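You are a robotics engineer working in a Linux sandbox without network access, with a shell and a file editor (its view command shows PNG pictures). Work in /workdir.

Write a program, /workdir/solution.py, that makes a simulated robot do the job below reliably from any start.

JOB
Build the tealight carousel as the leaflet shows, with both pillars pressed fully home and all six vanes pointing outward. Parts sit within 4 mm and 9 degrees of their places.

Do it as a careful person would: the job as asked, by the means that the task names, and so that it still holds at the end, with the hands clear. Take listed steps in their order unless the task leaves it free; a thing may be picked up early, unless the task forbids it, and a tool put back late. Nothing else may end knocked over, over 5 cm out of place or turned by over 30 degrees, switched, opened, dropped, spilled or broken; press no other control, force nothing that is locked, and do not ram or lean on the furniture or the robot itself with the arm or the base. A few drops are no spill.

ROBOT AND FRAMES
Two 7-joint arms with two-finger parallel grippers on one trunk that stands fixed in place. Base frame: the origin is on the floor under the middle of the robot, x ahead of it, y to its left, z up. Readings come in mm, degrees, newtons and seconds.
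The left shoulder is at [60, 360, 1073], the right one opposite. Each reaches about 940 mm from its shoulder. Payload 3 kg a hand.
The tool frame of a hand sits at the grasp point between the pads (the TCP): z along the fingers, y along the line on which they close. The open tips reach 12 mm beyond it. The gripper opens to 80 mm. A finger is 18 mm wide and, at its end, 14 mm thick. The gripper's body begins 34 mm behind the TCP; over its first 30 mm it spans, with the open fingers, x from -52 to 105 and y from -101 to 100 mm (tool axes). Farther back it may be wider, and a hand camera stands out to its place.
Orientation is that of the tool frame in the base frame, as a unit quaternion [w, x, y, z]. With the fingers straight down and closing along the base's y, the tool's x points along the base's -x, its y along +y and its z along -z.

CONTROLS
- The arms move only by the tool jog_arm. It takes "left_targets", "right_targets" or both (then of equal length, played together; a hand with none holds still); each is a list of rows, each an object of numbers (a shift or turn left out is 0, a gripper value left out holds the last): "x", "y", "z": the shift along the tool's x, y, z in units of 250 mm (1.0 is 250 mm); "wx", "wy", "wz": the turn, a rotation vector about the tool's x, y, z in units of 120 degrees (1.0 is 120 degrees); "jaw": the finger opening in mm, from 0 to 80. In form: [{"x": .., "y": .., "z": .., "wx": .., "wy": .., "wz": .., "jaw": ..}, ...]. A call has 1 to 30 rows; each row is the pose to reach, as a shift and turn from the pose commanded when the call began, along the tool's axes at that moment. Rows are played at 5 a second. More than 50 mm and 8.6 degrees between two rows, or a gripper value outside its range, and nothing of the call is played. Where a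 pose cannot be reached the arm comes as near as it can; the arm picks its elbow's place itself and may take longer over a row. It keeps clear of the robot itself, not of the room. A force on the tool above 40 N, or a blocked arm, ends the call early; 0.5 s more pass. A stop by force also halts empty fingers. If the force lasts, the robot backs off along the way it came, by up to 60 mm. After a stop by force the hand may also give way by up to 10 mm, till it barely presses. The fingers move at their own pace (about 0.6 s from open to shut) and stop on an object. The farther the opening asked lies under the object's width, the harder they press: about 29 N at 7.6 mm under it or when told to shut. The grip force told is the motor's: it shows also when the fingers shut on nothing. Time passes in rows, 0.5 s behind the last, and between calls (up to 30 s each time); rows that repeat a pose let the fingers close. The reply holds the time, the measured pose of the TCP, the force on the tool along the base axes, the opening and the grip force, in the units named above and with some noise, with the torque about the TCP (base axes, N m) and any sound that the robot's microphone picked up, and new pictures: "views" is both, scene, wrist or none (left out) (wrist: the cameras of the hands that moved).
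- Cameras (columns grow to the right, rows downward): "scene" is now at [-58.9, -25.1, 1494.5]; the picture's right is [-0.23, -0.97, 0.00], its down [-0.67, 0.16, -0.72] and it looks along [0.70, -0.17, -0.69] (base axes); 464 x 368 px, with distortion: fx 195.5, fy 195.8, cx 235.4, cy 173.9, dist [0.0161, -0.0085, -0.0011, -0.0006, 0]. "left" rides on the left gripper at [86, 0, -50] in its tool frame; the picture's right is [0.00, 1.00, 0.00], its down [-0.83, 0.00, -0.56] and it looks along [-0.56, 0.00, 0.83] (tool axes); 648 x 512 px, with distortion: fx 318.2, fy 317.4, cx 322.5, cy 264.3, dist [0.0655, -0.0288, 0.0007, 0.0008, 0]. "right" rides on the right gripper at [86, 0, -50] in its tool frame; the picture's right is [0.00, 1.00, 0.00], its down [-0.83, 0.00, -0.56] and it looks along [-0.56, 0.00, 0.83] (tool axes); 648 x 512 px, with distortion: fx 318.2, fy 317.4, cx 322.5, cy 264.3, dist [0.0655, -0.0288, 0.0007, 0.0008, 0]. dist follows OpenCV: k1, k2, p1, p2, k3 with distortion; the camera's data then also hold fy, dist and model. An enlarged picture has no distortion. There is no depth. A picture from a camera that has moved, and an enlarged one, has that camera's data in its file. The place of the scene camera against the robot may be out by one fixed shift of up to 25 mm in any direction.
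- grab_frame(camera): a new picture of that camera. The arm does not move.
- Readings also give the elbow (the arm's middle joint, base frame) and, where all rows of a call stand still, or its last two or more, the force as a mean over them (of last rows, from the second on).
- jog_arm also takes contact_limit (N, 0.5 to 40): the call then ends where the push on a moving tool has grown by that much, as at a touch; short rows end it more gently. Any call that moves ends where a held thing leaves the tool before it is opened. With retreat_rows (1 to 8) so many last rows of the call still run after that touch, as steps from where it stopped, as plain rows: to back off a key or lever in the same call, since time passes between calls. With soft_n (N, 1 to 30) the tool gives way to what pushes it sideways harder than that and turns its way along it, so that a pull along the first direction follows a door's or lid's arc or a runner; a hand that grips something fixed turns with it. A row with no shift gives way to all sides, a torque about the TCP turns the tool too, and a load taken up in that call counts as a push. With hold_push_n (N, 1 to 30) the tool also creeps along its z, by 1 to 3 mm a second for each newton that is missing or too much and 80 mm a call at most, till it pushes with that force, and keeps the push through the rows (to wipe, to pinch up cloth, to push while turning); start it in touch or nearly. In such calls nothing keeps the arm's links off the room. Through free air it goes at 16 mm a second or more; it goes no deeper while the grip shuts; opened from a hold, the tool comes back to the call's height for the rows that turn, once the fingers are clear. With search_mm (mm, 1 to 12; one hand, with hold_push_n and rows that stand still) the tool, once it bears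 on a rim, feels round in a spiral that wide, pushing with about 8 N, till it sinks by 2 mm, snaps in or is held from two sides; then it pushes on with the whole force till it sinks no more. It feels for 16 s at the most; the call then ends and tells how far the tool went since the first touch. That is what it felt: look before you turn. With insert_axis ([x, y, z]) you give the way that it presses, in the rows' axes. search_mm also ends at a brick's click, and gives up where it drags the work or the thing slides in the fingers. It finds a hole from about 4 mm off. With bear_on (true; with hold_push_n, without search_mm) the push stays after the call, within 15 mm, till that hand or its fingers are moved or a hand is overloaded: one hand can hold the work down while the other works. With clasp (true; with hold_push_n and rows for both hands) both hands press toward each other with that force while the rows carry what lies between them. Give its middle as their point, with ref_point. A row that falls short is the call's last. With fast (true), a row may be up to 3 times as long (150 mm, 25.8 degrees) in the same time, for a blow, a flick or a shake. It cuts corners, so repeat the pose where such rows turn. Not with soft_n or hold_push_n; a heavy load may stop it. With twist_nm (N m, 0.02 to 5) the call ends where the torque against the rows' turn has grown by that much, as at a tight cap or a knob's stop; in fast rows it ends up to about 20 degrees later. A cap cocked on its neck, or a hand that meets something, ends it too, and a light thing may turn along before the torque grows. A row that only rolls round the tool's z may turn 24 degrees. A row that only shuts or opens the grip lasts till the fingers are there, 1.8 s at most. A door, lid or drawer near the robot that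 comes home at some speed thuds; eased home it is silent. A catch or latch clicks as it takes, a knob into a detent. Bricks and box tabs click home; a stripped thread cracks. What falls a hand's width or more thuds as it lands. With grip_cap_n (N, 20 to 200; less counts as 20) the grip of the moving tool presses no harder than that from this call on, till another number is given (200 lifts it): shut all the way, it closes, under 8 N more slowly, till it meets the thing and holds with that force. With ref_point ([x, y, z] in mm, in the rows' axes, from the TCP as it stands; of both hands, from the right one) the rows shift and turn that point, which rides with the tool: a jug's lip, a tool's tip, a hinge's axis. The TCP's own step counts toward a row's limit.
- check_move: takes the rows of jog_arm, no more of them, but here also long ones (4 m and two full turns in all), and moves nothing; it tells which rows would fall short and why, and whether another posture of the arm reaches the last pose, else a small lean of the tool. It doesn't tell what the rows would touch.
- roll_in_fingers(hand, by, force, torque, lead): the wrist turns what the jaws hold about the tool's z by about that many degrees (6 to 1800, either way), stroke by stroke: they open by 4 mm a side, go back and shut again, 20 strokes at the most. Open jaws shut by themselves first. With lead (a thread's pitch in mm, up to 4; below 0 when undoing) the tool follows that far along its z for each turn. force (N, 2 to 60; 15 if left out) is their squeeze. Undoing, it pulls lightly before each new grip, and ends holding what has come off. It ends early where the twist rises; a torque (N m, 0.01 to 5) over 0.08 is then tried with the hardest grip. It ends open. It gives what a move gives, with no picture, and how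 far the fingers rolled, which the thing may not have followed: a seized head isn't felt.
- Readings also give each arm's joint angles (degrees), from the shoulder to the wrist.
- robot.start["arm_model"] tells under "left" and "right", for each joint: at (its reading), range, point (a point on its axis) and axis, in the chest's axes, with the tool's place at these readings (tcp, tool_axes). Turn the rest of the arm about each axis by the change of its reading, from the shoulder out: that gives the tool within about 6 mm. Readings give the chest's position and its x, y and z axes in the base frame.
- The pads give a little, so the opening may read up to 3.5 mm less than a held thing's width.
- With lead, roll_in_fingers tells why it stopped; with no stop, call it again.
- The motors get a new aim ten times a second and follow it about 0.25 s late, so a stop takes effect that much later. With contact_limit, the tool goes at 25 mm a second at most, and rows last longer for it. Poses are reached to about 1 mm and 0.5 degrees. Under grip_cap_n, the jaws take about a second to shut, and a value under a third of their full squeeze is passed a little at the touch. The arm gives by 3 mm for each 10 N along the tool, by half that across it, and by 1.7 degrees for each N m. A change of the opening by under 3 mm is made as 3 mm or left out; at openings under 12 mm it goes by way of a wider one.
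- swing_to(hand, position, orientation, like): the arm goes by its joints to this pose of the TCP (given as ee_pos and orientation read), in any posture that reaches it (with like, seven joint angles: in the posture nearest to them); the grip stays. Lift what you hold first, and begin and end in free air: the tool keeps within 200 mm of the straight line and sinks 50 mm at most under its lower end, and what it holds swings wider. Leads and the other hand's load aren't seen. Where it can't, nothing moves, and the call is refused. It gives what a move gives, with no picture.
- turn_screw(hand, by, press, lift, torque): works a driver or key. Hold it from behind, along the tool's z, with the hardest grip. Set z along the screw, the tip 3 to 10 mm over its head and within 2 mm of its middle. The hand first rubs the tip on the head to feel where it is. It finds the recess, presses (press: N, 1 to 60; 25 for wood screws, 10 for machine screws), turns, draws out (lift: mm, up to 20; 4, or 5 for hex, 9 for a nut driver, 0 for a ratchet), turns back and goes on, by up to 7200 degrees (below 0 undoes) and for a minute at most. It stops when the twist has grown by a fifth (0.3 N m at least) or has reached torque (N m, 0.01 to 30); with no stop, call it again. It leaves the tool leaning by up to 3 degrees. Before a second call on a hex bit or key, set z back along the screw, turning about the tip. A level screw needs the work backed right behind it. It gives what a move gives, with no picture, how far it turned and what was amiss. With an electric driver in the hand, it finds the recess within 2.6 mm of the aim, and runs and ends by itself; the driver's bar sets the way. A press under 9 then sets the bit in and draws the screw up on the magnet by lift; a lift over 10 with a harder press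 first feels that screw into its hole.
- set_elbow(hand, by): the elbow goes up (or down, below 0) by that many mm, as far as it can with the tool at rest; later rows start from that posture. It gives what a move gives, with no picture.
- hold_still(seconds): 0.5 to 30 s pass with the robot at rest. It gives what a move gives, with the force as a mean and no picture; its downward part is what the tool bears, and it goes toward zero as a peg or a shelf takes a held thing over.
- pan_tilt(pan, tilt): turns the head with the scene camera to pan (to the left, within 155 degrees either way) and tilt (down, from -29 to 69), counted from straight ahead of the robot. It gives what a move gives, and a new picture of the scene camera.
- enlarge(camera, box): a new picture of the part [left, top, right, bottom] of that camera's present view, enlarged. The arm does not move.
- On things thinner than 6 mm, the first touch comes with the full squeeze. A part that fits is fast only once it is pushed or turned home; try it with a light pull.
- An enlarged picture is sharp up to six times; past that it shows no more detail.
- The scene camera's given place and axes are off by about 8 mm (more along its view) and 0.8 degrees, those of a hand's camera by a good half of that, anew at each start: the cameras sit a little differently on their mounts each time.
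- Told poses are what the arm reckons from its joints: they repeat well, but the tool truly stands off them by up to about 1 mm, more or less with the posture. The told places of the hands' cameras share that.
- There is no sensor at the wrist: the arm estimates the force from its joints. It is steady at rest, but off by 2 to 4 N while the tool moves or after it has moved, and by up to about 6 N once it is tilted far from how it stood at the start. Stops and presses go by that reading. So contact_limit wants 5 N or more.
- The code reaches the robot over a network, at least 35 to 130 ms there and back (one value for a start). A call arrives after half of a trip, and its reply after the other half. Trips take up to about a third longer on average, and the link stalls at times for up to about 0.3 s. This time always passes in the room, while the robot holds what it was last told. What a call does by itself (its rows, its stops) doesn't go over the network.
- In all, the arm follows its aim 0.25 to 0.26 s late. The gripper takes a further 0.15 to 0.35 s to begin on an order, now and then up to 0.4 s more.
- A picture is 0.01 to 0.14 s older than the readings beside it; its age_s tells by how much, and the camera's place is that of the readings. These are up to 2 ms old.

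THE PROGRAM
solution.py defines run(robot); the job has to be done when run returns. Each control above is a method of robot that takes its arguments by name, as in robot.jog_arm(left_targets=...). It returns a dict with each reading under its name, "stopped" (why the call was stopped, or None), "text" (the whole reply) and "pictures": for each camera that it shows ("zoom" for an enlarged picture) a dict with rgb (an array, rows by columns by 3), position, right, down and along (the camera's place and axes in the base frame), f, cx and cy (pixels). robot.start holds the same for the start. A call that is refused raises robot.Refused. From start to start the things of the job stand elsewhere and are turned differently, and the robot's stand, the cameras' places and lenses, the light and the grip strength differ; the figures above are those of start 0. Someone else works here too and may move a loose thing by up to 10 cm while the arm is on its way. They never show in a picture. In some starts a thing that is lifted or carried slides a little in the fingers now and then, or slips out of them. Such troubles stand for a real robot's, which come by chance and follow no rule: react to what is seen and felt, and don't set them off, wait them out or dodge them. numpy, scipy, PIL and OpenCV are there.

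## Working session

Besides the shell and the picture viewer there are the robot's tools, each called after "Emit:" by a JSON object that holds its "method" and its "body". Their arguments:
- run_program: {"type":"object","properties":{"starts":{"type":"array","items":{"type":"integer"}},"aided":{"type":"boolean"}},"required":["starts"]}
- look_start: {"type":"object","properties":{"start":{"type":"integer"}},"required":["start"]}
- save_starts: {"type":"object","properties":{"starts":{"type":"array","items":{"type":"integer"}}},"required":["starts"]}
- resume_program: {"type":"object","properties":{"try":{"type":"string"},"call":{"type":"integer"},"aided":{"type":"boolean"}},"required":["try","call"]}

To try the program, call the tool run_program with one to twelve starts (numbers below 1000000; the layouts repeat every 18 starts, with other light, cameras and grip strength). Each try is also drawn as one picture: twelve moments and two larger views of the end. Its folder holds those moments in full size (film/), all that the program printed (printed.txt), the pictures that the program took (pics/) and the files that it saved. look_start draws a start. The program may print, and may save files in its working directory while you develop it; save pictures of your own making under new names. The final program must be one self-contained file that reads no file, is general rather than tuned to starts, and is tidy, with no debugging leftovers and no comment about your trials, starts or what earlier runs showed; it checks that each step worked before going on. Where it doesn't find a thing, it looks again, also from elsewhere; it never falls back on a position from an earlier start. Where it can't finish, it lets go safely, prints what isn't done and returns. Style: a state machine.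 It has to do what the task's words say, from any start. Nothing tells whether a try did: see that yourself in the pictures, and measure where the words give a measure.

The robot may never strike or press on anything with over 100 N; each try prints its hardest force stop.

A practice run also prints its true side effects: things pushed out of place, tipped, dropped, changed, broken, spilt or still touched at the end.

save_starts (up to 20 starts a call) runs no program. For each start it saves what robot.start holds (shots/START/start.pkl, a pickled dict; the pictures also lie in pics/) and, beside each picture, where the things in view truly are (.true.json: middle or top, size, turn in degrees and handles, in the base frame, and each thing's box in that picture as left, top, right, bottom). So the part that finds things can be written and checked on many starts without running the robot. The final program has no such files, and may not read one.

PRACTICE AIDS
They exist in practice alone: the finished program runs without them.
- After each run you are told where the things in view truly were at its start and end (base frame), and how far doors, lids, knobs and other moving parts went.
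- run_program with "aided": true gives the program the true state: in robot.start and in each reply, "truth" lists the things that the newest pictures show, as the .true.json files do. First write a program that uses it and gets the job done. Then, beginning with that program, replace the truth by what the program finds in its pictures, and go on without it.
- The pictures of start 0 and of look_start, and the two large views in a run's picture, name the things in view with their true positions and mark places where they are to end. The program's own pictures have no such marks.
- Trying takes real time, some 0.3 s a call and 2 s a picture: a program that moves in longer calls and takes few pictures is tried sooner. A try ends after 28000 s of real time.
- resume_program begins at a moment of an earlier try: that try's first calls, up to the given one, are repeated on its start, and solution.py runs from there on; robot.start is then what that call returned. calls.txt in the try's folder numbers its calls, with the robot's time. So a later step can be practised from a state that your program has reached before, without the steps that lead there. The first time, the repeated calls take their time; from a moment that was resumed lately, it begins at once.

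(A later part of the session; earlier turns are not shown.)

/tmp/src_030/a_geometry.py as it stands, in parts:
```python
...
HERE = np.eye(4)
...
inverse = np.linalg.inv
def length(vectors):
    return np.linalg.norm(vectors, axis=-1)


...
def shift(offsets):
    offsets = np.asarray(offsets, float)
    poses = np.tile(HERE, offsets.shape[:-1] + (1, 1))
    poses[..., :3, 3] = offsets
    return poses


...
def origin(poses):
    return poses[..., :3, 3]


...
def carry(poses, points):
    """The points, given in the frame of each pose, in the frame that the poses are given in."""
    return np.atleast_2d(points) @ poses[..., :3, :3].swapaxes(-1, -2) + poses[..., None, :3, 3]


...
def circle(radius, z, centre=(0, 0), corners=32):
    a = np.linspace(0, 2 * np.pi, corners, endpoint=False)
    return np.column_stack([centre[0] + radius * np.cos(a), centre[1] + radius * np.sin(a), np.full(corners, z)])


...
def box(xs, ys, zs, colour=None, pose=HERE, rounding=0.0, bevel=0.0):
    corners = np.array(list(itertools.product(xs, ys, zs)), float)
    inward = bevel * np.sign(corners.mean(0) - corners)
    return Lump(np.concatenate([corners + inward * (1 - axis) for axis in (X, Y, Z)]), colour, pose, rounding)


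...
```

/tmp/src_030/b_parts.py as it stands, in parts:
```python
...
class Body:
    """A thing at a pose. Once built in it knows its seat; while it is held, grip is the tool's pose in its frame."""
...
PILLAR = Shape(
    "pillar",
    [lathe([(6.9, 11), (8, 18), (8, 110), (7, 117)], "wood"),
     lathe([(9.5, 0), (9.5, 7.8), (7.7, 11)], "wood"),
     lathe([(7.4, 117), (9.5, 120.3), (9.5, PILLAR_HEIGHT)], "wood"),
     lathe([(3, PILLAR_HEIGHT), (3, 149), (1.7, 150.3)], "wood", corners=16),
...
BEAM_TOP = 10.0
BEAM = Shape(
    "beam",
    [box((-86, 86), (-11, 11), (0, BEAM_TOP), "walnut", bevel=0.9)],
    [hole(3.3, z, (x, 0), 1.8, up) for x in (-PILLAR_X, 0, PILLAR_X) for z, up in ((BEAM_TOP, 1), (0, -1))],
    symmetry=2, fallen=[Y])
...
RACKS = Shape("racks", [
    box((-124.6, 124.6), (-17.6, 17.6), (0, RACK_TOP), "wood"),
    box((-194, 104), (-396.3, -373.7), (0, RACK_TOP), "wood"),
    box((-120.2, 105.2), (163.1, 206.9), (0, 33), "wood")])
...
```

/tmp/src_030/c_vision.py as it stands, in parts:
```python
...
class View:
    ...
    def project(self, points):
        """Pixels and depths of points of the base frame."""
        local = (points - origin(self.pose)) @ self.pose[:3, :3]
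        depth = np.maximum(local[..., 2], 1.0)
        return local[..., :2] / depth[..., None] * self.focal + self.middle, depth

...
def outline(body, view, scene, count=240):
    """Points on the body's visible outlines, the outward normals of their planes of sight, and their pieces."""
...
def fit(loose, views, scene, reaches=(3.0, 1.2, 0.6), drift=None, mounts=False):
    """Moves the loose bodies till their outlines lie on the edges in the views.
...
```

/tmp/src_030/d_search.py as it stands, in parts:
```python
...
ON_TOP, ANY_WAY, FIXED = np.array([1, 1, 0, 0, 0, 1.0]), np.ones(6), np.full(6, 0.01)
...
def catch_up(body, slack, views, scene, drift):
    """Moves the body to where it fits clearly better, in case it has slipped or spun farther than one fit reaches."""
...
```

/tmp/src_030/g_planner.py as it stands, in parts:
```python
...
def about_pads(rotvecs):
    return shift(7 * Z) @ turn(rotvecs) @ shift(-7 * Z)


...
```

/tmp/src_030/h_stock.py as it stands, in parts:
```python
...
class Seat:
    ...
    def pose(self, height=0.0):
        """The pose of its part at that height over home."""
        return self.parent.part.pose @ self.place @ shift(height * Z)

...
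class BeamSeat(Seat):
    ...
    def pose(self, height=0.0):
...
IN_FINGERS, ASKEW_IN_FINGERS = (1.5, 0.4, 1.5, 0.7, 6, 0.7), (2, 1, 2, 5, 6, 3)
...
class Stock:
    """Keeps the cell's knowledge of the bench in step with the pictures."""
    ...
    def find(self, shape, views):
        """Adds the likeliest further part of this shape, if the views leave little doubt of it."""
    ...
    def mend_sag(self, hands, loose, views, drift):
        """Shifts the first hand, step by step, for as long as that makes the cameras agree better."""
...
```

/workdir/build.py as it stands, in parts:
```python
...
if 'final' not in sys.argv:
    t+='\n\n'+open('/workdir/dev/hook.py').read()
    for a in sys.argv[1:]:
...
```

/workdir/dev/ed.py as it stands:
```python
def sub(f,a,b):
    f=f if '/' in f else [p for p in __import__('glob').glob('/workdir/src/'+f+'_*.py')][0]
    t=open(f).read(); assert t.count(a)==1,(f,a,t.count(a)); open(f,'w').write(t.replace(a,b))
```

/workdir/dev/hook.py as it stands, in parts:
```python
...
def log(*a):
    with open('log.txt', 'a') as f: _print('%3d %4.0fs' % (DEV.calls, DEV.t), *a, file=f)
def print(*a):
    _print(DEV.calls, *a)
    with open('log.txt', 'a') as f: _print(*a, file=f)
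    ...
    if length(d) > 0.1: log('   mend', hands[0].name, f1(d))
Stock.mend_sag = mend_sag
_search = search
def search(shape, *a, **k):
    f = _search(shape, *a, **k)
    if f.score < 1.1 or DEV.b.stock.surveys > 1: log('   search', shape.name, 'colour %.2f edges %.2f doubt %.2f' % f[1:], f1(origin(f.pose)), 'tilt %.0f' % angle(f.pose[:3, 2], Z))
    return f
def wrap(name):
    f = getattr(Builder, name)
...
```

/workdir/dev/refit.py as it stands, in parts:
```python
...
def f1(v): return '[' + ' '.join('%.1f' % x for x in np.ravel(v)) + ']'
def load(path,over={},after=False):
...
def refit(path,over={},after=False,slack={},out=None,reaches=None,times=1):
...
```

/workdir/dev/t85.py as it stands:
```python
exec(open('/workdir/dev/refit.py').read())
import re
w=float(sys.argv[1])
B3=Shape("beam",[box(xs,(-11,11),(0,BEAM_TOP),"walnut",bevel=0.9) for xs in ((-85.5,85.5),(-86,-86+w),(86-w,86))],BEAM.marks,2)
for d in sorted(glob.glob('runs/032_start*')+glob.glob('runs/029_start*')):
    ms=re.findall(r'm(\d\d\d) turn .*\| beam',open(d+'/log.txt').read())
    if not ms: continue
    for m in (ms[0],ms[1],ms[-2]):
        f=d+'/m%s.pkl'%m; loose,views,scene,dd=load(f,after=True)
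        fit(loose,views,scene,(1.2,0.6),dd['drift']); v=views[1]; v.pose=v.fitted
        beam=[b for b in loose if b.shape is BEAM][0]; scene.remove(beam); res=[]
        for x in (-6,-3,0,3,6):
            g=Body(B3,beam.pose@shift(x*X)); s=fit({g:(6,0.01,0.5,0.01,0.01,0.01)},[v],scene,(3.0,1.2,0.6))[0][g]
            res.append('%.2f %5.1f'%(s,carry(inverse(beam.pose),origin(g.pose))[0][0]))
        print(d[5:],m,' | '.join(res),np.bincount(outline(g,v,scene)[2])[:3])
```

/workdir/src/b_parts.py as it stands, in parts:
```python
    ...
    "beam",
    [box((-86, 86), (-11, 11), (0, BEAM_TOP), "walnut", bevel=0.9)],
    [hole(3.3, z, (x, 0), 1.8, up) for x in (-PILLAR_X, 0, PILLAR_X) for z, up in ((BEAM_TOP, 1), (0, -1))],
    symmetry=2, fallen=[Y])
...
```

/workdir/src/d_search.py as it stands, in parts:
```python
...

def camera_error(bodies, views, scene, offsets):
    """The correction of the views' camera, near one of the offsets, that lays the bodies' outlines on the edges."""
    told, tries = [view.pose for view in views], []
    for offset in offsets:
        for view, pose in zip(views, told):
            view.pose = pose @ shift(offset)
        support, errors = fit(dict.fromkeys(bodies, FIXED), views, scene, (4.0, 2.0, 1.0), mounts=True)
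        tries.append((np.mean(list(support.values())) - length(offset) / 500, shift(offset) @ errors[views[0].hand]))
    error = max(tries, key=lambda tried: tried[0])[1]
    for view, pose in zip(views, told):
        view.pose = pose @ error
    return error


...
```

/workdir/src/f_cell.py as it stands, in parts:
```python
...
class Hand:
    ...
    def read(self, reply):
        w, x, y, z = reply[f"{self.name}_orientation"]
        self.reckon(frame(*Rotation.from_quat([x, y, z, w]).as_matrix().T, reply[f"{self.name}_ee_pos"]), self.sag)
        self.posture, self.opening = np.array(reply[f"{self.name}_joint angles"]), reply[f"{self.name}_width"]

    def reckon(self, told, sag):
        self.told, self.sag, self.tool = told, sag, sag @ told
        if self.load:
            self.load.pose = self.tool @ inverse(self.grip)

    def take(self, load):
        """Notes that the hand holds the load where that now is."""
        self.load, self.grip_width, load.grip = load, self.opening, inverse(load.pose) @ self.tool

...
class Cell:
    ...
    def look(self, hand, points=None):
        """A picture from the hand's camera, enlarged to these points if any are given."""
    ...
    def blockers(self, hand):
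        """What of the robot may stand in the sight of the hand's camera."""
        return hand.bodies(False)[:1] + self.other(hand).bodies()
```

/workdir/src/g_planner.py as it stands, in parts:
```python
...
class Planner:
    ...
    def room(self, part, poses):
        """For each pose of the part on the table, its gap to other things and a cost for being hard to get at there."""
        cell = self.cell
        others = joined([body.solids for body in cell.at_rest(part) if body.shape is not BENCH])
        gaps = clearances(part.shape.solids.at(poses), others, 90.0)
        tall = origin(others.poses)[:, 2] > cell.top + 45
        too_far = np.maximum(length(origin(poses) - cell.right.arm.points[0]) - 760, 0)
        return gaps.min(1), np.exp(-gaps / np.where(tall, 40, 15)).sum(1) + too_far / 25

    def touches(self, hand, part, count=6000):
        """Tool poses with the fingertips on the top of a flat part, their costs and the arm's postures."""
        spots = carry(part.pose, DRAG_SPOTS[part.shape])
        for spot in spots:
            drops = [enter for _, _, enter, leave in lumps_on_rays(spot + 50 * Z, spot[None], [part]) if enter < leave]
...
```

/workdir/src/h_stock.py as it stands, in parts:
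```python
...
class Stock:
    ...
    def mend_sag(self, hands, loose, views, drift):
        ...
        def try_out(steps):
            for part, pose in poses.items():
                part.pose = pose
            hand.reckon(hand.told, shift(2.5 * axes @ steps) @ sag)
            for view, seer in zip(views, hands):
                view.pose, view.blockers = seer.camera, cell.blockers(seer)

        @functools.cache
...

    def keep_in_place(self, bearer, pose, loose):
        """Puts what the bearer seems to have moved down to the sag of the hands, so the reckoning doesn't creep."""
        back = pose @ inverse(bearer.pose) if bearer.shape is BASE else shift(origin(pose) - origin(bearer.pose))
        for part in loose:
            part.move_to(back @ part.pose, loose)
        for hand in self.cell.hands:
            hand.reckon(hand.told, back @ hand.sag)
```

```bash
cd /workdir && sed -i 's/g=Body(B3,beam.pose@shift(x\*X)); /g=Body(B3,beam.pose@shift(x*X)); g.grip=HERE; /; s/(6,0.01,0.5,0.01,0.01,0.01)/(6,0.01,1.5,0.01,0.3,0.01)/; s/for m in (ms\[0\],ms\[1\],ms\[-2\])/for m in (ms[0],ms[-2])/; s/,np.bincount.*$/)/; s/(-6,-3,0,3,6)/(-4,0,4)/' dev/t85.py && timeout 560 python3 dev/t85.py 2 | paste - - | sed 's/_start/_/g'
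```

```text
029_21 056 0.92  -0.0 | 0.91  -0.0 | 0.92  -0.0	029_21 058 0.87  -0.0 | 0.87  -0.0 | 0.87  -0.0
029_23 064 0.59  -2.0 | 0.68  -1.0 | 0.75  -0.4	029_23 066 0.64  -2.9 | 0.88   0.1 | 0.88   0.1
029_25 065 0.81  -1.2 | 0.84  -0.0 | 0.83   0.1	029_25 069 0.65  -2.5 | 0.78   0.0 | 0.78   1.1
029_26 061 0.54  -3.0 | 0.63  -0.4 | 0.47   3.9	029_26 063 0.95  -0.0 | 0.95  -0.0 | 0.95   0.0
029_28 063 0.94  -0.1 | 0.94  -0.1 | 0.94   0.0	029_28 066 0.74  -3.7 | 0.92   0.1 | 0.92   0.1
029_30 068 0.81  -3.5 | 0.90  -0.1 | 0.89   0.8	029_30 070 0.95  -0.5 | 0.95  -0.4 | 0.96   0.1
029_31 063 0.57  -1.6 | 0.57   0.0 | 0.47   2.5	029_31 071 0.88   0.4 | 0.88   0.4 | 0.88   0.4
029_35 057 0.82  -1.2 | 0.84  -0.1 | 0.84  -0.1	029_35 059 0.81  -0.7 | 0.84  -0.0 | 0.84   0.1
032_36 065 0.77  -0.5 | 0.85  -0.1 | 0.83   1.1	032_36 067 0.77  -0.8 | 0.77   0.2 | 0.78   0.2
032_37 064 0.84  -1.3 | 0.84  -0.0 | 0.84   0.0	032_37 066 0.83  -0.3 | 0.86  -0.3 | 0.81   0.5
032_38 065 0.93   0.3 | 0.93   0.4 | 0.93   0.4	032_38 068 0.61  -2.9 | 0.82   0.1 | 0.78   1.0
032_39 059 0.89  -4.8 | 0.88  -3.4 | 0.77   3.2	032_39 102 0.89  -0.1 | 0.89  -0.1 | 0.88   0.0
032_40 061 0.83  -3.1 | 0.96  -0.0 | 0.96  -0.0	032_40 063 0.95  -0.0 | 0.95  -0.0 | 0.95   0.0
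032_42 060 0.50  -3.9 | 0.60  -0.1 | 0.47   2.4	032_42 062 0.88  -0.0 | 0.87  -0.0 | 0.87   0.0
032_45 059 0.82  -3.3 | 0.94   0.0 | 0.83   2.6	032_45 062 0.73  -3.4 | 0.90   0.0 | 0.91   0.0
032_47 058 0.79  -4.2 | 0.87   0.2 | 0.88   0.4	032_47 060 0.79  -0.2 | 0.88   0.0 | 0.88   0.0
032_49 067 0.83  -1.5 | 0.83  -1.4 | 0.82   0.0	032_49 070 0.84  -0.0 | 0.84  -0.0 | 0.84   0.2
032_50 066 0.91  -0.1 | 0.91  -0.0 | 0.91  -0.0	032_50 068 0.87   0.0 | 0.87   0.0 | 0.87   0.0
```

```bash
cd /workdir && python3 - <<'E'
exec(open('/workdir/dev/ed.py').read())
sub('b','''    [box((-86, 86), (-11, 11), (0, BEAM_TOP), "walnut", bevel=0.9)],
''','''    # As lumps of their own, the short ends get their due weight in a fit.
    [box(xs, (-11, 11), (0, BEAM_TOP), "walnut", bevel=0.9) for xs in ((-85.5, 85.5), (-86, -84), (84, 86))],
''')
sub('d','''def camera_error(bodies''','''def beam_error(beam, anchors, view, scene):
    """How far the view shows the beam from its pose, lengthwise and in height, counted against the anchors."""
    others, finds = [body for body in scene if body is not beam], []
    for x in (0, -2.5, 2.5, -5, 5):
        seen = Body(BEAM, beam.pose @ shift(x * X))
        seen.grip = HERE
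        loose = dict.fromkeys(anchors, FIXED) | {seen: (4, 0.01, 3, 0.01, 0.3, 0.01)}
        support = fit(loose, [view], others, (4.0, 2.0, 1.2, 0.6), {view.hand: 1.2})[0][seen]
        error = origin(seen.pose) - origin(beam.pose)
        finds.append((support - length(error) / 200, error))
    return max(finds, key=lambda find: find[0])[1]


def camera_error(bodies''')
sub('h','''        cell = self.cell
        views = [cell.look(hand, points) for hand in hands]
        drift = {hand.name: 1.2 for hand in hands[1:]} | {hands[0].name: 0.05}
        if len(hands) > 1:
            self.mend_sag(hands, loose, views, drift)
        for part in loose:
            catch_up(part, loose[part], views, cell.scene(), drift)
''','''        cell = self.cell
        views = [cell.look(hand, points) for hand in hands]
        drift = {hand.name: 1.2 for hand in hands[1:]} | {hands[0].name: 0.05}
        over_pins = len(hands) > 1 and hands[0].load in loose and hands[0].load.shape is BEAM
        if len(hands) > 1 and not over_pins:
            self.mend_sag(hands, loose, views, drift)
        for part in loose:
            catch_up(part, loose[part], views, cell.scene(), drift)
        if over_pins:
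            self.mend_sag_from_aside(hands, [part for part in loose if part.shape is PILLAR], views)
''')
sub('h','''            hand.reckon(hand.told, shift(2.5 * axes @ steps) @ sag)
            for view, seer in zip(views, hands):
                view.pose, view.blockers = seer.camera, cell.blockers(seer)
''','''            self.set_sag(hands, shift(2.5 * axes @ steps) @ sag, views)
''')
sub('h','''    def keep_in_place(''','''    def mend_sag_from_aside(self, hands, pillars, views):
        """Shifts the first hand as the second one's camera tells, for the beam hides the pillars from its own."""
        hand = hands[0]
        fit({hand.load: IN_FINGERS}, views[:1], self.cell.scene(), drift={hand.name: 0.05})
        hand.take(hand.load)
        self.set_sag(hands, shift(beam_error(hand.load, pillars, views[1], self.cell.scene())) @ hand.sag, views)

    def set_sag(self, hands, sag, views):
        """Gives the first hand this sag, and keeps the hands' views in step."""
        hands[0].reckon(hands[0].told, sag)
        for view, hand in zip(views, hands):
            view.pose, view.blockers = hand.camera, self.cell.blockers(hand)

    def keep_in_place(''')
E
cat > dev/t86.py <<'E'
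exec(open('/workdir/dev/refit.py').read())
import re,time
def rel(loose):
    beam=[b for b in loose if b.shape is BEAM][0]; pins=np.mean([carry(b.pose,150*Z)[0] for b in loose if b.shape is PILLAR],0)
    return carry(inverse(beam.pose),pins)[0]
for d in sorted(glob.glob('runs/'+sys.argv[1]+'_start*')):
    ms=re.findall(r'm(\d\d\d) turn .*\| beam',open(d+'/log.txt').read())
    if not ms: continue
    for m in (ms[0],ms[-2]):
        f=d+'/m%s.pkl'%m; loose,views,scene,dd=load(f,after=True); r0=rel(loose); res=[]
        for off in [(0,0,0),(4,0,0),(-3,0,2.5),(-2,0,-2.5)]:
            loose,views,scene,dd=load(f,after=True); beam=[b for b in loose if b.shape is BEAM][0]
            def move(S):
                beam.pose=S@beam.pose; views[0].pose=S@views[0].pose
                views[1].blockers=[Body(b.shape,S@b.pose) if length(origin(b.pose)-origin(beam.pose))<80 else b for b in views[1].blockers]
                for b in views[0].blockers:
                    if length(origin(b.pose)-origin(beam.pose))<80: b.pose=S@b.pose
            move(shift(beam.pose[:3,:3]@off)); t=time.time()
            for p in loose: catch_up(p,loose[p],views,scene,dd['drift'])
            fit({beam:IN_FINGERS},views[:1],scene,drift={views[0].hand:0.05})
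            move(shift(beam_error(beam,[b for b in loose if b.shape is PILLAR],views[1],scene)))
            s=fit(loose,views,scene,dd['reaches'],dd['drift'])[0][beam]; res.append('%.2f '%s+f1(rel(loose)-r0))
        print(d[5:],m,' '.join(res),'%.0fs'%(time.time()-t),flush=True)
E
(OMP_NUM_THREADS=1 timeout 560 python3 dev/t86.py 029 > /tmp/o1 2>&1 &  OMP_NUM_THREADS=1 timeout 560 python3 dev/t86.py 032 > /tmp/o2 2>&1; wait); cat /tmp/o1 /tmp/o2 | sed 's/-0\.0/0/g;s/0\.0\b/0/g;s/_start/_/'
```

```text
029_21 056 0.90 [0.1 0.4 -0.2] 0.90 [0.1 0.4 -0.2] 0.90 [0.1 0.5 -0.2] 0.90 [0.1 0.4 -0.2] 1s
029_21 058 0.87 [0 0.2 -0.1] 0.87 [0 0.2 -0.1] 0.87 [0 0.2 -0.1] 0.87 [0 0.2 -0.1] 1s
029_23 064 0.91 [0.9 0.5 -0.5] 0.91 [0.9 0.5 -0.5] 0.91 [0.9 0.6 -0.6] 0.88 [0.9 2.3 -0.1] 1s
029_23 066 0.87 [0 0.2 -0.2] 0.87 [0 0.2 -0.1] 0.87 [0 0.3 -0.2] 0.87 [0 0.2 -0.1] 1s
029_25 065 0.81 [0.6 0.2 -0.2] 0.80 [0.5 0.3 -0.2] 0.81 [0.8 0.2 -0.3] 0.81 [0.4 0.3 -0.2] 1s
029_25 069 0.80 [0 0.2 -0.1] 0.81 [-0.2 0 0] 0.82 [0 0.1 -0.1] 0.82 [-0.1 0.1 0] 1s
029_26 061 0.87 [0.6 0.5 -0.3] 0.89 [0.6 0.6 -0.3] 0.87 [0.6 0.5 -0.4] 0.90 [0.6 0.5 -0.3] 1s
029_26 063 0.87 [0.1 0.4 -0.2] 0.86 [0 0.3 -0.1] 0.87 [0.1 0.4 -0.1] 0.49 [0.1 0.2 4.7] 3s
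029_28 063 0.93 [0.1 0.8 0] 0.93 [0.1 0.8 0] 0.91 [0.2 0.8 0] 0.93 [0.1 0.8 0.1] 1s
029_28 066 0.89 [0.1 0.2 -0.1] 0.89 [0.1 0.2 -0.1] 0.88 [0 0.1 0] 0.88 [0 0.1 0] 1s
029_30 068 0.92 [0.5 -0.4 0.3] 0.92 [0.5 -0.4 0.3] 0.92 [0.5 -0.4 0.2] 0.93 [0.5 -0.4 0.3] 1s
029_30 070 0.93 [0.1 0 0.2] 0.93 [0 0 0.2] 0.93 [0.2 0 0.1] 0.93 [0.2 0 0.2] 1s
029_31 063 0.69 [0.1 0.1 0] 0.69 [0.1 0.1 0] 0.68 [1.6 0.2 0] 0.69 [0.1 0.1 0] 1s
029_31 071 0.87 [-0.4 0 -0.1] 0.86 [-0.4 0 -0.1] 0.87 [-0.4 0 -0.1] 0.86 [-0.4 0 -0.1] 1s
029_35 057 0.85 [0.2 0.4 0.1] 0.85 [0.2 0.4 0.1] 0.85 [0.3 0.4 0] 0.85 [0.3 0.4 0.1] 1s
029_35 059 0.86 [0.2 0 0.1] 0.86 [0.1 0 0.1] 0.87 [0.1 0 0.1] 0.86 [0.1 0 0.1] 1s
032_36 065 0.88 [-0.1 0.3 -0.1] 0.88 [-0.1 0.3 -0.1] 0.88 [-0.1 0.3 -0.1] 0.88 [-0.1 0.3 0] 1s
032_36 067 0.81 [-0.1 -0.1 0] 0.82 [-0.1 -0.1 0] 0.81 [0.3 -0.1 0] 0.81 [-0.1 -0.1 0] 3s
032_37 064 0.86 [0 0.5 -0.4] 0.86 [0 0.4 -0.4] 0.86 [0 0.5 -0.4] 0.87 [0 0.4 -0.4] 1s
032_37 066 0.87 [0 0.3 -0.2] 0.87 [0 0.4 -0.2] 0.87 [0 0.4 -0.2] 0.87 [0 0.4 -0.2] 1s
032_38 065 0.88 [0.3 0.9 -0.4] 0.89 [0.3 0.9 -0.4] 0.88 [0.4 0.9 -0.4] 0.52 [0.6 0 3.2] 1s
032_38 068 0.84 [-0.4 0.3 -0.2] 0.84 [-0.4 0.3 -0.2] 0.84 [-0.1 0.4 -0.3] 0.84 [-0.1 0.4 -0.3] 1s
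032_39 059 0.88 [4.6 0.4 -0.3] 0.88 [4.5 0.4 -0.3] 0.88 [4.6 0.4 -0.3] 0.89 [4.9 0.5 -0.4] 1s
032_39 102 0.88 [0 -0.1 0] 0.88 [0 0 0.1] 0.88 [0 -0.1 0] 0.88 [0 0 0] 1s
032_40 061 0.93 [0.2 0.7 -0.1] 0.94 [0.2 0.7 -0.1] 0.93 [0.2 0.7 -0.1] 0.93 [0.2 0.7 -0.1] 1s
032_40 063 0.92 [0 0.2 -0.1] 0.92 [0 0.2 -0.1] 0.92 [0 0.2 -0.1] 0.92 [0 0.1 0] 1s
032_42 060 0.69 [0.2 0.2 -0.2] 0.69 [0.2 0.2 -0.2] 0.69 [0.2 0.2 -0.2] 0.69 [0.2 0.2 -0.2] 1s
032_42 062 0.83 [0 0.3 -0.1] 0.83 [0 0.3 -0.1] 0.83 [0 0.2 -0.1] 0.83 [0 0.2 -0.1] 1s
032_45 059 0.91 [0.2 0.8 -0.2] 0.91 [0.2 0.8 -0.2] 0.91 [0.2 0.8 -0.2] 0.91 [0.2 0.8 -0.2] 1s
032_45 062 0.85 [0 0.1 -0.1] 0.85 [0 0.1 -0.1] 0.86 [0 0.1 -0.1] 0.86 [0 0.1 -0.1] 1s
032_47 058 0.87 [-0.3 0.4 -0.3] 0.87 [-0.2 0.4 -0.3] 0.87 [-0.2 0.4 -0.3] 0.87 [-0.3 0.3 -0.2] 1s
032_47 060 0.88 [-0.1 0 0] 0.88 [-0.1 0 0] 0.88 [0 0.1 -0.1] 0.88 [-0.1 0 0] 1s
032_49 067 0.81 [1.8 0.4 0] 0.81 [1.8 0.4 0] 0.81 [1.8 0.4 0] 0.80 [1.8 0.4 0.1] 1s
032_49 070 0.79 [-0.1 0 0.1] 0.80 [-0.1 -0.1 0.2] 0.79 [-0.1 0 0.1] 0.80 [-0.1 0 0.1] 1s
032_50 066 0.87 [0.2 0.4 -0.2] 0.88 [0.2 0.3 -0.2] 0.87 [0.2 0.4 -0.2] 0.87 [0.2 0.4 -0.2] 1s
032_50 068 0.83 [0 0.3 -0.2] 0.83 [0 0.3 -0.2] 0.83 [0 0.2 -0.1] 0.83 [0 0.2 -0.1] 1s
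```

```bash
cd /workdir && python3 - <<'E'
exec(open('/workdir/dev/ed.py').read())
sub('h','''        over_pins = len(hands) > 1 and hands[0].load in loose and hands[0].load.shape is BEAM
        if len(hands) > 1 and not over_pins:
            self.mend_sag(hands, loose, views, drift)
        for part in loose:
            catch_up(part, loose[part], views, cell.scene(), drift)
        if over_pins:
            self.mend_sag_from_aside(hands, [part for part in loose if part.shape is PILLAR], views)
''','''        if len(hands) > 1:
            over_pins = hands[0].load and hands[0].load.shape is BEAM
            (self.mend_sag_from_aside if over_pins else self.mend_sag)(hands, loose, views, drift)
        for part in loose:
            catch_up(part, loose[part], views, cell.scene(), drift)
''')
sub('h','''    def mend_sag_from_aside(self, hands, pillars, views):
        """Shifts the first hand as the second one's camera tells, for the beam hides the pillars from its own."""
        hand = hands[0]
        fit({hand.load: IN_FINGERS}, views[:1], self.cell.scene(), drift={hand.name: 0.05})
        hand.take(hand.load)
        self.set_sag(hands, shift(beam_error(hand.load, pillars, views[1], self.cell.scene())) @ hand.sag, views)
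''','''    def mend_sag_from_aside(self, hands, loose, views, drift):
        """Shifts the first hand as the second one's camera tells, for the beam hides the pillars from its own."""
        hand, beam, scene = hands[0], hands[0].load, self.cell.scene()
        catch_up(beam, loose[beam], views[:1], scene, drift)
        fit({beam: loose[beam]}, views[:1], scene, drift=drift)
        hand.take(beam)
        error = beam_error(beam, [part for part in loose if part.shape is PILLAR], views[1], scene, drift)
        self.set_sag(hands, shift(error) @ hand.sag, views)
''')
sub('d','def beam_error(beam, anchors, view, scene):','def beam_error(beam, anchors, view, scene, drift):')
sub('d','(4.0, 2.0, 1.2, 0.6), {view.hand: 1.2})','(4.0, 2.0, 1.2, 0.6), drift)')
t=open('dev/t86.py').read()
t=t.replace("""            for p in loose: catch_up(p,loose[p],views,scene,dd['drift'])
            fit({beam:IN_FINGERS},views[:1],scene,drift={views[0].hand:0.05})
            move(shift(beam_error(beam,[b for b in loose if b.shape is PILLAR],views[1],scene)))
""","""            piv=beam.pivot; beam.pose=piv@about_pads(np.array([0,pitch,0.]))@inverse(piv)@beam.pose; beam.grip=inverse(beam.pose)@piv
            catch_up(beam,IN_FINGERS,views[:1],scene,dd['drift'])
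            fit({beam:IN_FINGERS},views[:1],scene,drift=dd['drift']); beam.grip=inverse(beam.pose)@piv
            move(shift(beam_error(beam,[b for b in loose if b.shape is PILLAR],views[1],scene,dd['drift'])))
            for p in loose: catch_up(p,loose[p],views,scene,dd['drift'])
""").replace("for off in [(0,0,0),(4,0,0),(-3,0,2.5),(-2,0,-2.5)]:","for off,pitch in [((0,0,0),0),((3,0,0),7),((-3,0,2.5),-7),((-2,0,-2.5),0)]:")
open('dev/t86.py','w').write(t)
h=open('dev/hook.py').read()
h=h.replace("Stock.mend_sag = mend_sag\n","""Stock.mend_sag = mend_sag
_aside = Stock.mend_sag_from_aside
def aside(self, hands, *a):
    t = origin(hands[0].tool); _aside(self, hands, *a); d = origin(hands[0].tool) - t
    if length(d) > 0.8: log('   mend aside', hands[0].name, f1(d))
Stock.mend_sag_from_aside = aside
""")
open('dev/hook.py','w').write(h)
E
(OMP_NUM_THREADS=1 timeout 560 python3 dev/t86.py 029 > /tmp/o1 2>&1 &  OMP_NUM_THREADS=1 timeout 560 python3 dev/t86.py 032 > /tmp/o2 2>&1; wait); cat /tmp/o1 /tmp/o2 | python3 -c "
import sys,re,numpy as np
n=0
for l in sys.stdin:
    v=np.array([[float(x) for x in m.split()] for m in re.findall(r'\[(.*?)\]',l)])
    n+=1
    if not len(v) or np.abs(v-v[0]).max()>0.7 or np.abs(v[0]).max()>1: print(l.strip())
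print(n)"
```

```text
029_start23 064 0.91 [0.9 0.5 -0.5] 0.91 [0.8 0.7 -0.5] 0.92 [0.7 0.4 -0.5] 0.61 [-0.2 2.1 3.9] 1s
029_start26 063 0.87 [0.1 0.4 -0.2] 0.88 [0.0 0.4 -0.1] 0.86 [0.0 0.3 -0.1] 0.50 [-0.1 0.2 4.5] 1s
032_start38 065 0.88 [0.3 0.9 -0.4] 0.89 [0.3 1.0 -0.4] 0.88 [0.4 0.9 -0.4] 0.76 [-0.0 1.1 0.5] 1s
032_start39 059 0.88 [4.6 0.4 -0.3] 0.90 [4.3 0.3 0.1] 0.89 [4.6 0.4 -0.3] 0.89 [4.9 0.5 -0.4] 1s
032_start42 062 0.83 [0.0 0.3 -0.1] 0.84 [0.0 0.2 -0.1] 0.27 [-17.4 0.2 -17.1] 0.83 [0.0 0.2 -0.1] 2s
032_start49 067 0.81 [1.8 0.4 0.0] 0.81 [1.7 0.4 0.1] 0.80 [1.7 0.3 -0.0] 0.80 [1.8 0.4 0.1] 1s
032_start50 066 0.87 [0.2 0.4 -0.2] 0.87 [0.2 0.3 -0.2] 0.63 [1.2 0.2 -1.5] 0.87 [0.2 0.4 -0.2] 1s
36
```

```bash
cd /workdir && python3 - <<'E'
exec(open('/workdir/dev/ed.py').read())
sub('h','catch_up(beam, loose[beam], views[:1], scene, drift)','catch_up(beam, loose[beam], views, scene, drift)')
sub('d','''    for x in (0, -2.5, 2.5, -5, 5):
        seen = Body(BEAM, beam.pose @ shift(x * X))
''','''    for x, z in itertools.product((0, -4, 4), (0, -2.5, 2.5)):
        seen = Body(BEAM, beam.pose @ shift((x, 0, z)))
''')
t=open('dev/t86.py').read()
t=t.replace("catch_up(beam,IN_FINGERS,views[:1],","catch_up(beam,IN_FINGERS,views,")
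open('dev/t86.py','w').write(t)
E
cat > /tmp/sum.py <<'E'
import sys,re,numpy as np
n=0
for l in sys.stdin:
    v=np.array([[float(x) for x in m.split()] for m in re.findall(r'\[(.*?)\]',l)])
    n+=1
    if not len(v) or np.abs(v-v[0]).max()>0.7 or np.abs(v[0]).max()>1: print(l.strip())
print(n)
E
(OMP_NUM_THREADS=1 timeout 560 python3 dev/t86.py 029 > /tmp/o1 2>&1 &  OMP_NUM_THREADS=1 timeout 560 python3 dev/t86.py 032 > /tmp/o2 2>&1; wait); cat /tmp/o1 /tmp/o2 | python3 /tmp/sum.py
```

```text
029_start23 064 0.91 [0.9 0.5 -0.5] 0.92 [0.5 2.3 -0.4] 0.89 [1.0 2.6 -0.3] 0.90 [0.9 2.3 -0.2] 1s
029_start25 065 0.81 [0.3 0.3 -0.2] 0.85 [0.1 2.3 0.1] 0.88 [0.4 2.5 0.0] 0.82 [0.4 0.3 -0.2] 1s
029_start28 063 0.92 [0.1 0.8 0.0] 0.94 [0.1 1.9 0.2] 0.93 [0.1 2.0 0.2] 0.92 [0.1 0.8 0.0] 1s
029_start31 063 0.69 [0.1 0.1 -0.0] 0.91 [-0.0 3.1 0.6] 0.91 [0.2 3.3 0.4] 0.69 [0.0 0.1 0.0] 1s
029_start35 057 0.85 [0.2 0.4 0.0] 0.84 [0.3 1.1 0.0] 0.85 [0.3 1.0 0.1] 0.85 [0.3 0.4 0.1] 1s
032_start36 065 0.88 [-0.1 0.3 -0.1] 0.87 [0.0 0.8 -0.0] 0.85 [0.1 1.1 0.1] 0.88 [-0.1 0.3 -0.0] 1s
032_start38 065 0.89 [0.3 0.9 -0.4] 0.87 [0.1 1.3 -0.0] 0.88 [0.5 1.8 -0.4] 0.88 [0.3 0.9 -0.4] 1s
032_start39 059 0.89 [4.3 0.4 -0.2] 0.90 [4.4 0.3 0.1] 0.89 [4.9 0.7 -0.7] 0.89 [4.2 0.4 -0.2] 1s
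032_start42 060 0.69 [0.2 0.2 -0.2] 0.87 [0.2 3.2 0.3] 0.88 [0.2 3.0 0.2] 0.69 [0.2 0.2 -0.2] 1s
032_start49 067 0.81 [1.8 0.4 0.1] 0.82 [1.5 1.9 0.7] 0.81 [1.7 1.8 0.2] 0.80 [1.8 0.4 0.1] 1s
36
```

```bash
cd /workdir && cat > dev/t87.py <<'E'
exec(open('/workdir/dev/refit.py').read())
ims=[]
for f in sys.argv[1:]:
    loose,views,scene,d=load(f,after=True); r=[b for b in scene if b.shape is RACKS][0]; v=views[0]
    im=np.clip(v.rgb[...,::-1]*1.2,0,255).astype('u1').copy()
    for b in [r]:
        for x,y in v.project(carry(b.pose,outline(b,v,scene,2000)[0]))[0]: cv2.circle(im,(int(x*16),int(y*16)),10,(255,255,0),-1,cv2.LINE_AA,4)
    ims.append(cv2.resize(im[::-1,::-1],(648,512)))
    p=r.pose; s=fit({r:(3,3,2,.01,.01,.01)},views,scene,(4.,2.,1.),d['drift'])[0][r]; print(f,'%.2f'%s,f1(origin(r.pose)-origin(p)),len(outline(r,v,scene)[0]))
cv2.imwrite('dev/mont.png',np.vstack([np.hstack(ims[i:i+2]) for i in range(0,len(ims),2)]))
E
python3 dev/t87.py runs/032_start37/m{095,084,101,107}.pkl
```

```text
runs/032_start37/m095.pkl 0.67 [0.2 -0.2 -0.1] 22
runs/032_start37/m084.pkl 0.64 [0.0 -0.6 -0.1] 19
runs/032_start37/m101.pkl 0.79 [0.3 -0.8 1.1] 28
runs/032_start37/m107.pkl 0.62 [0.0 0.0 0.0] 4
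```

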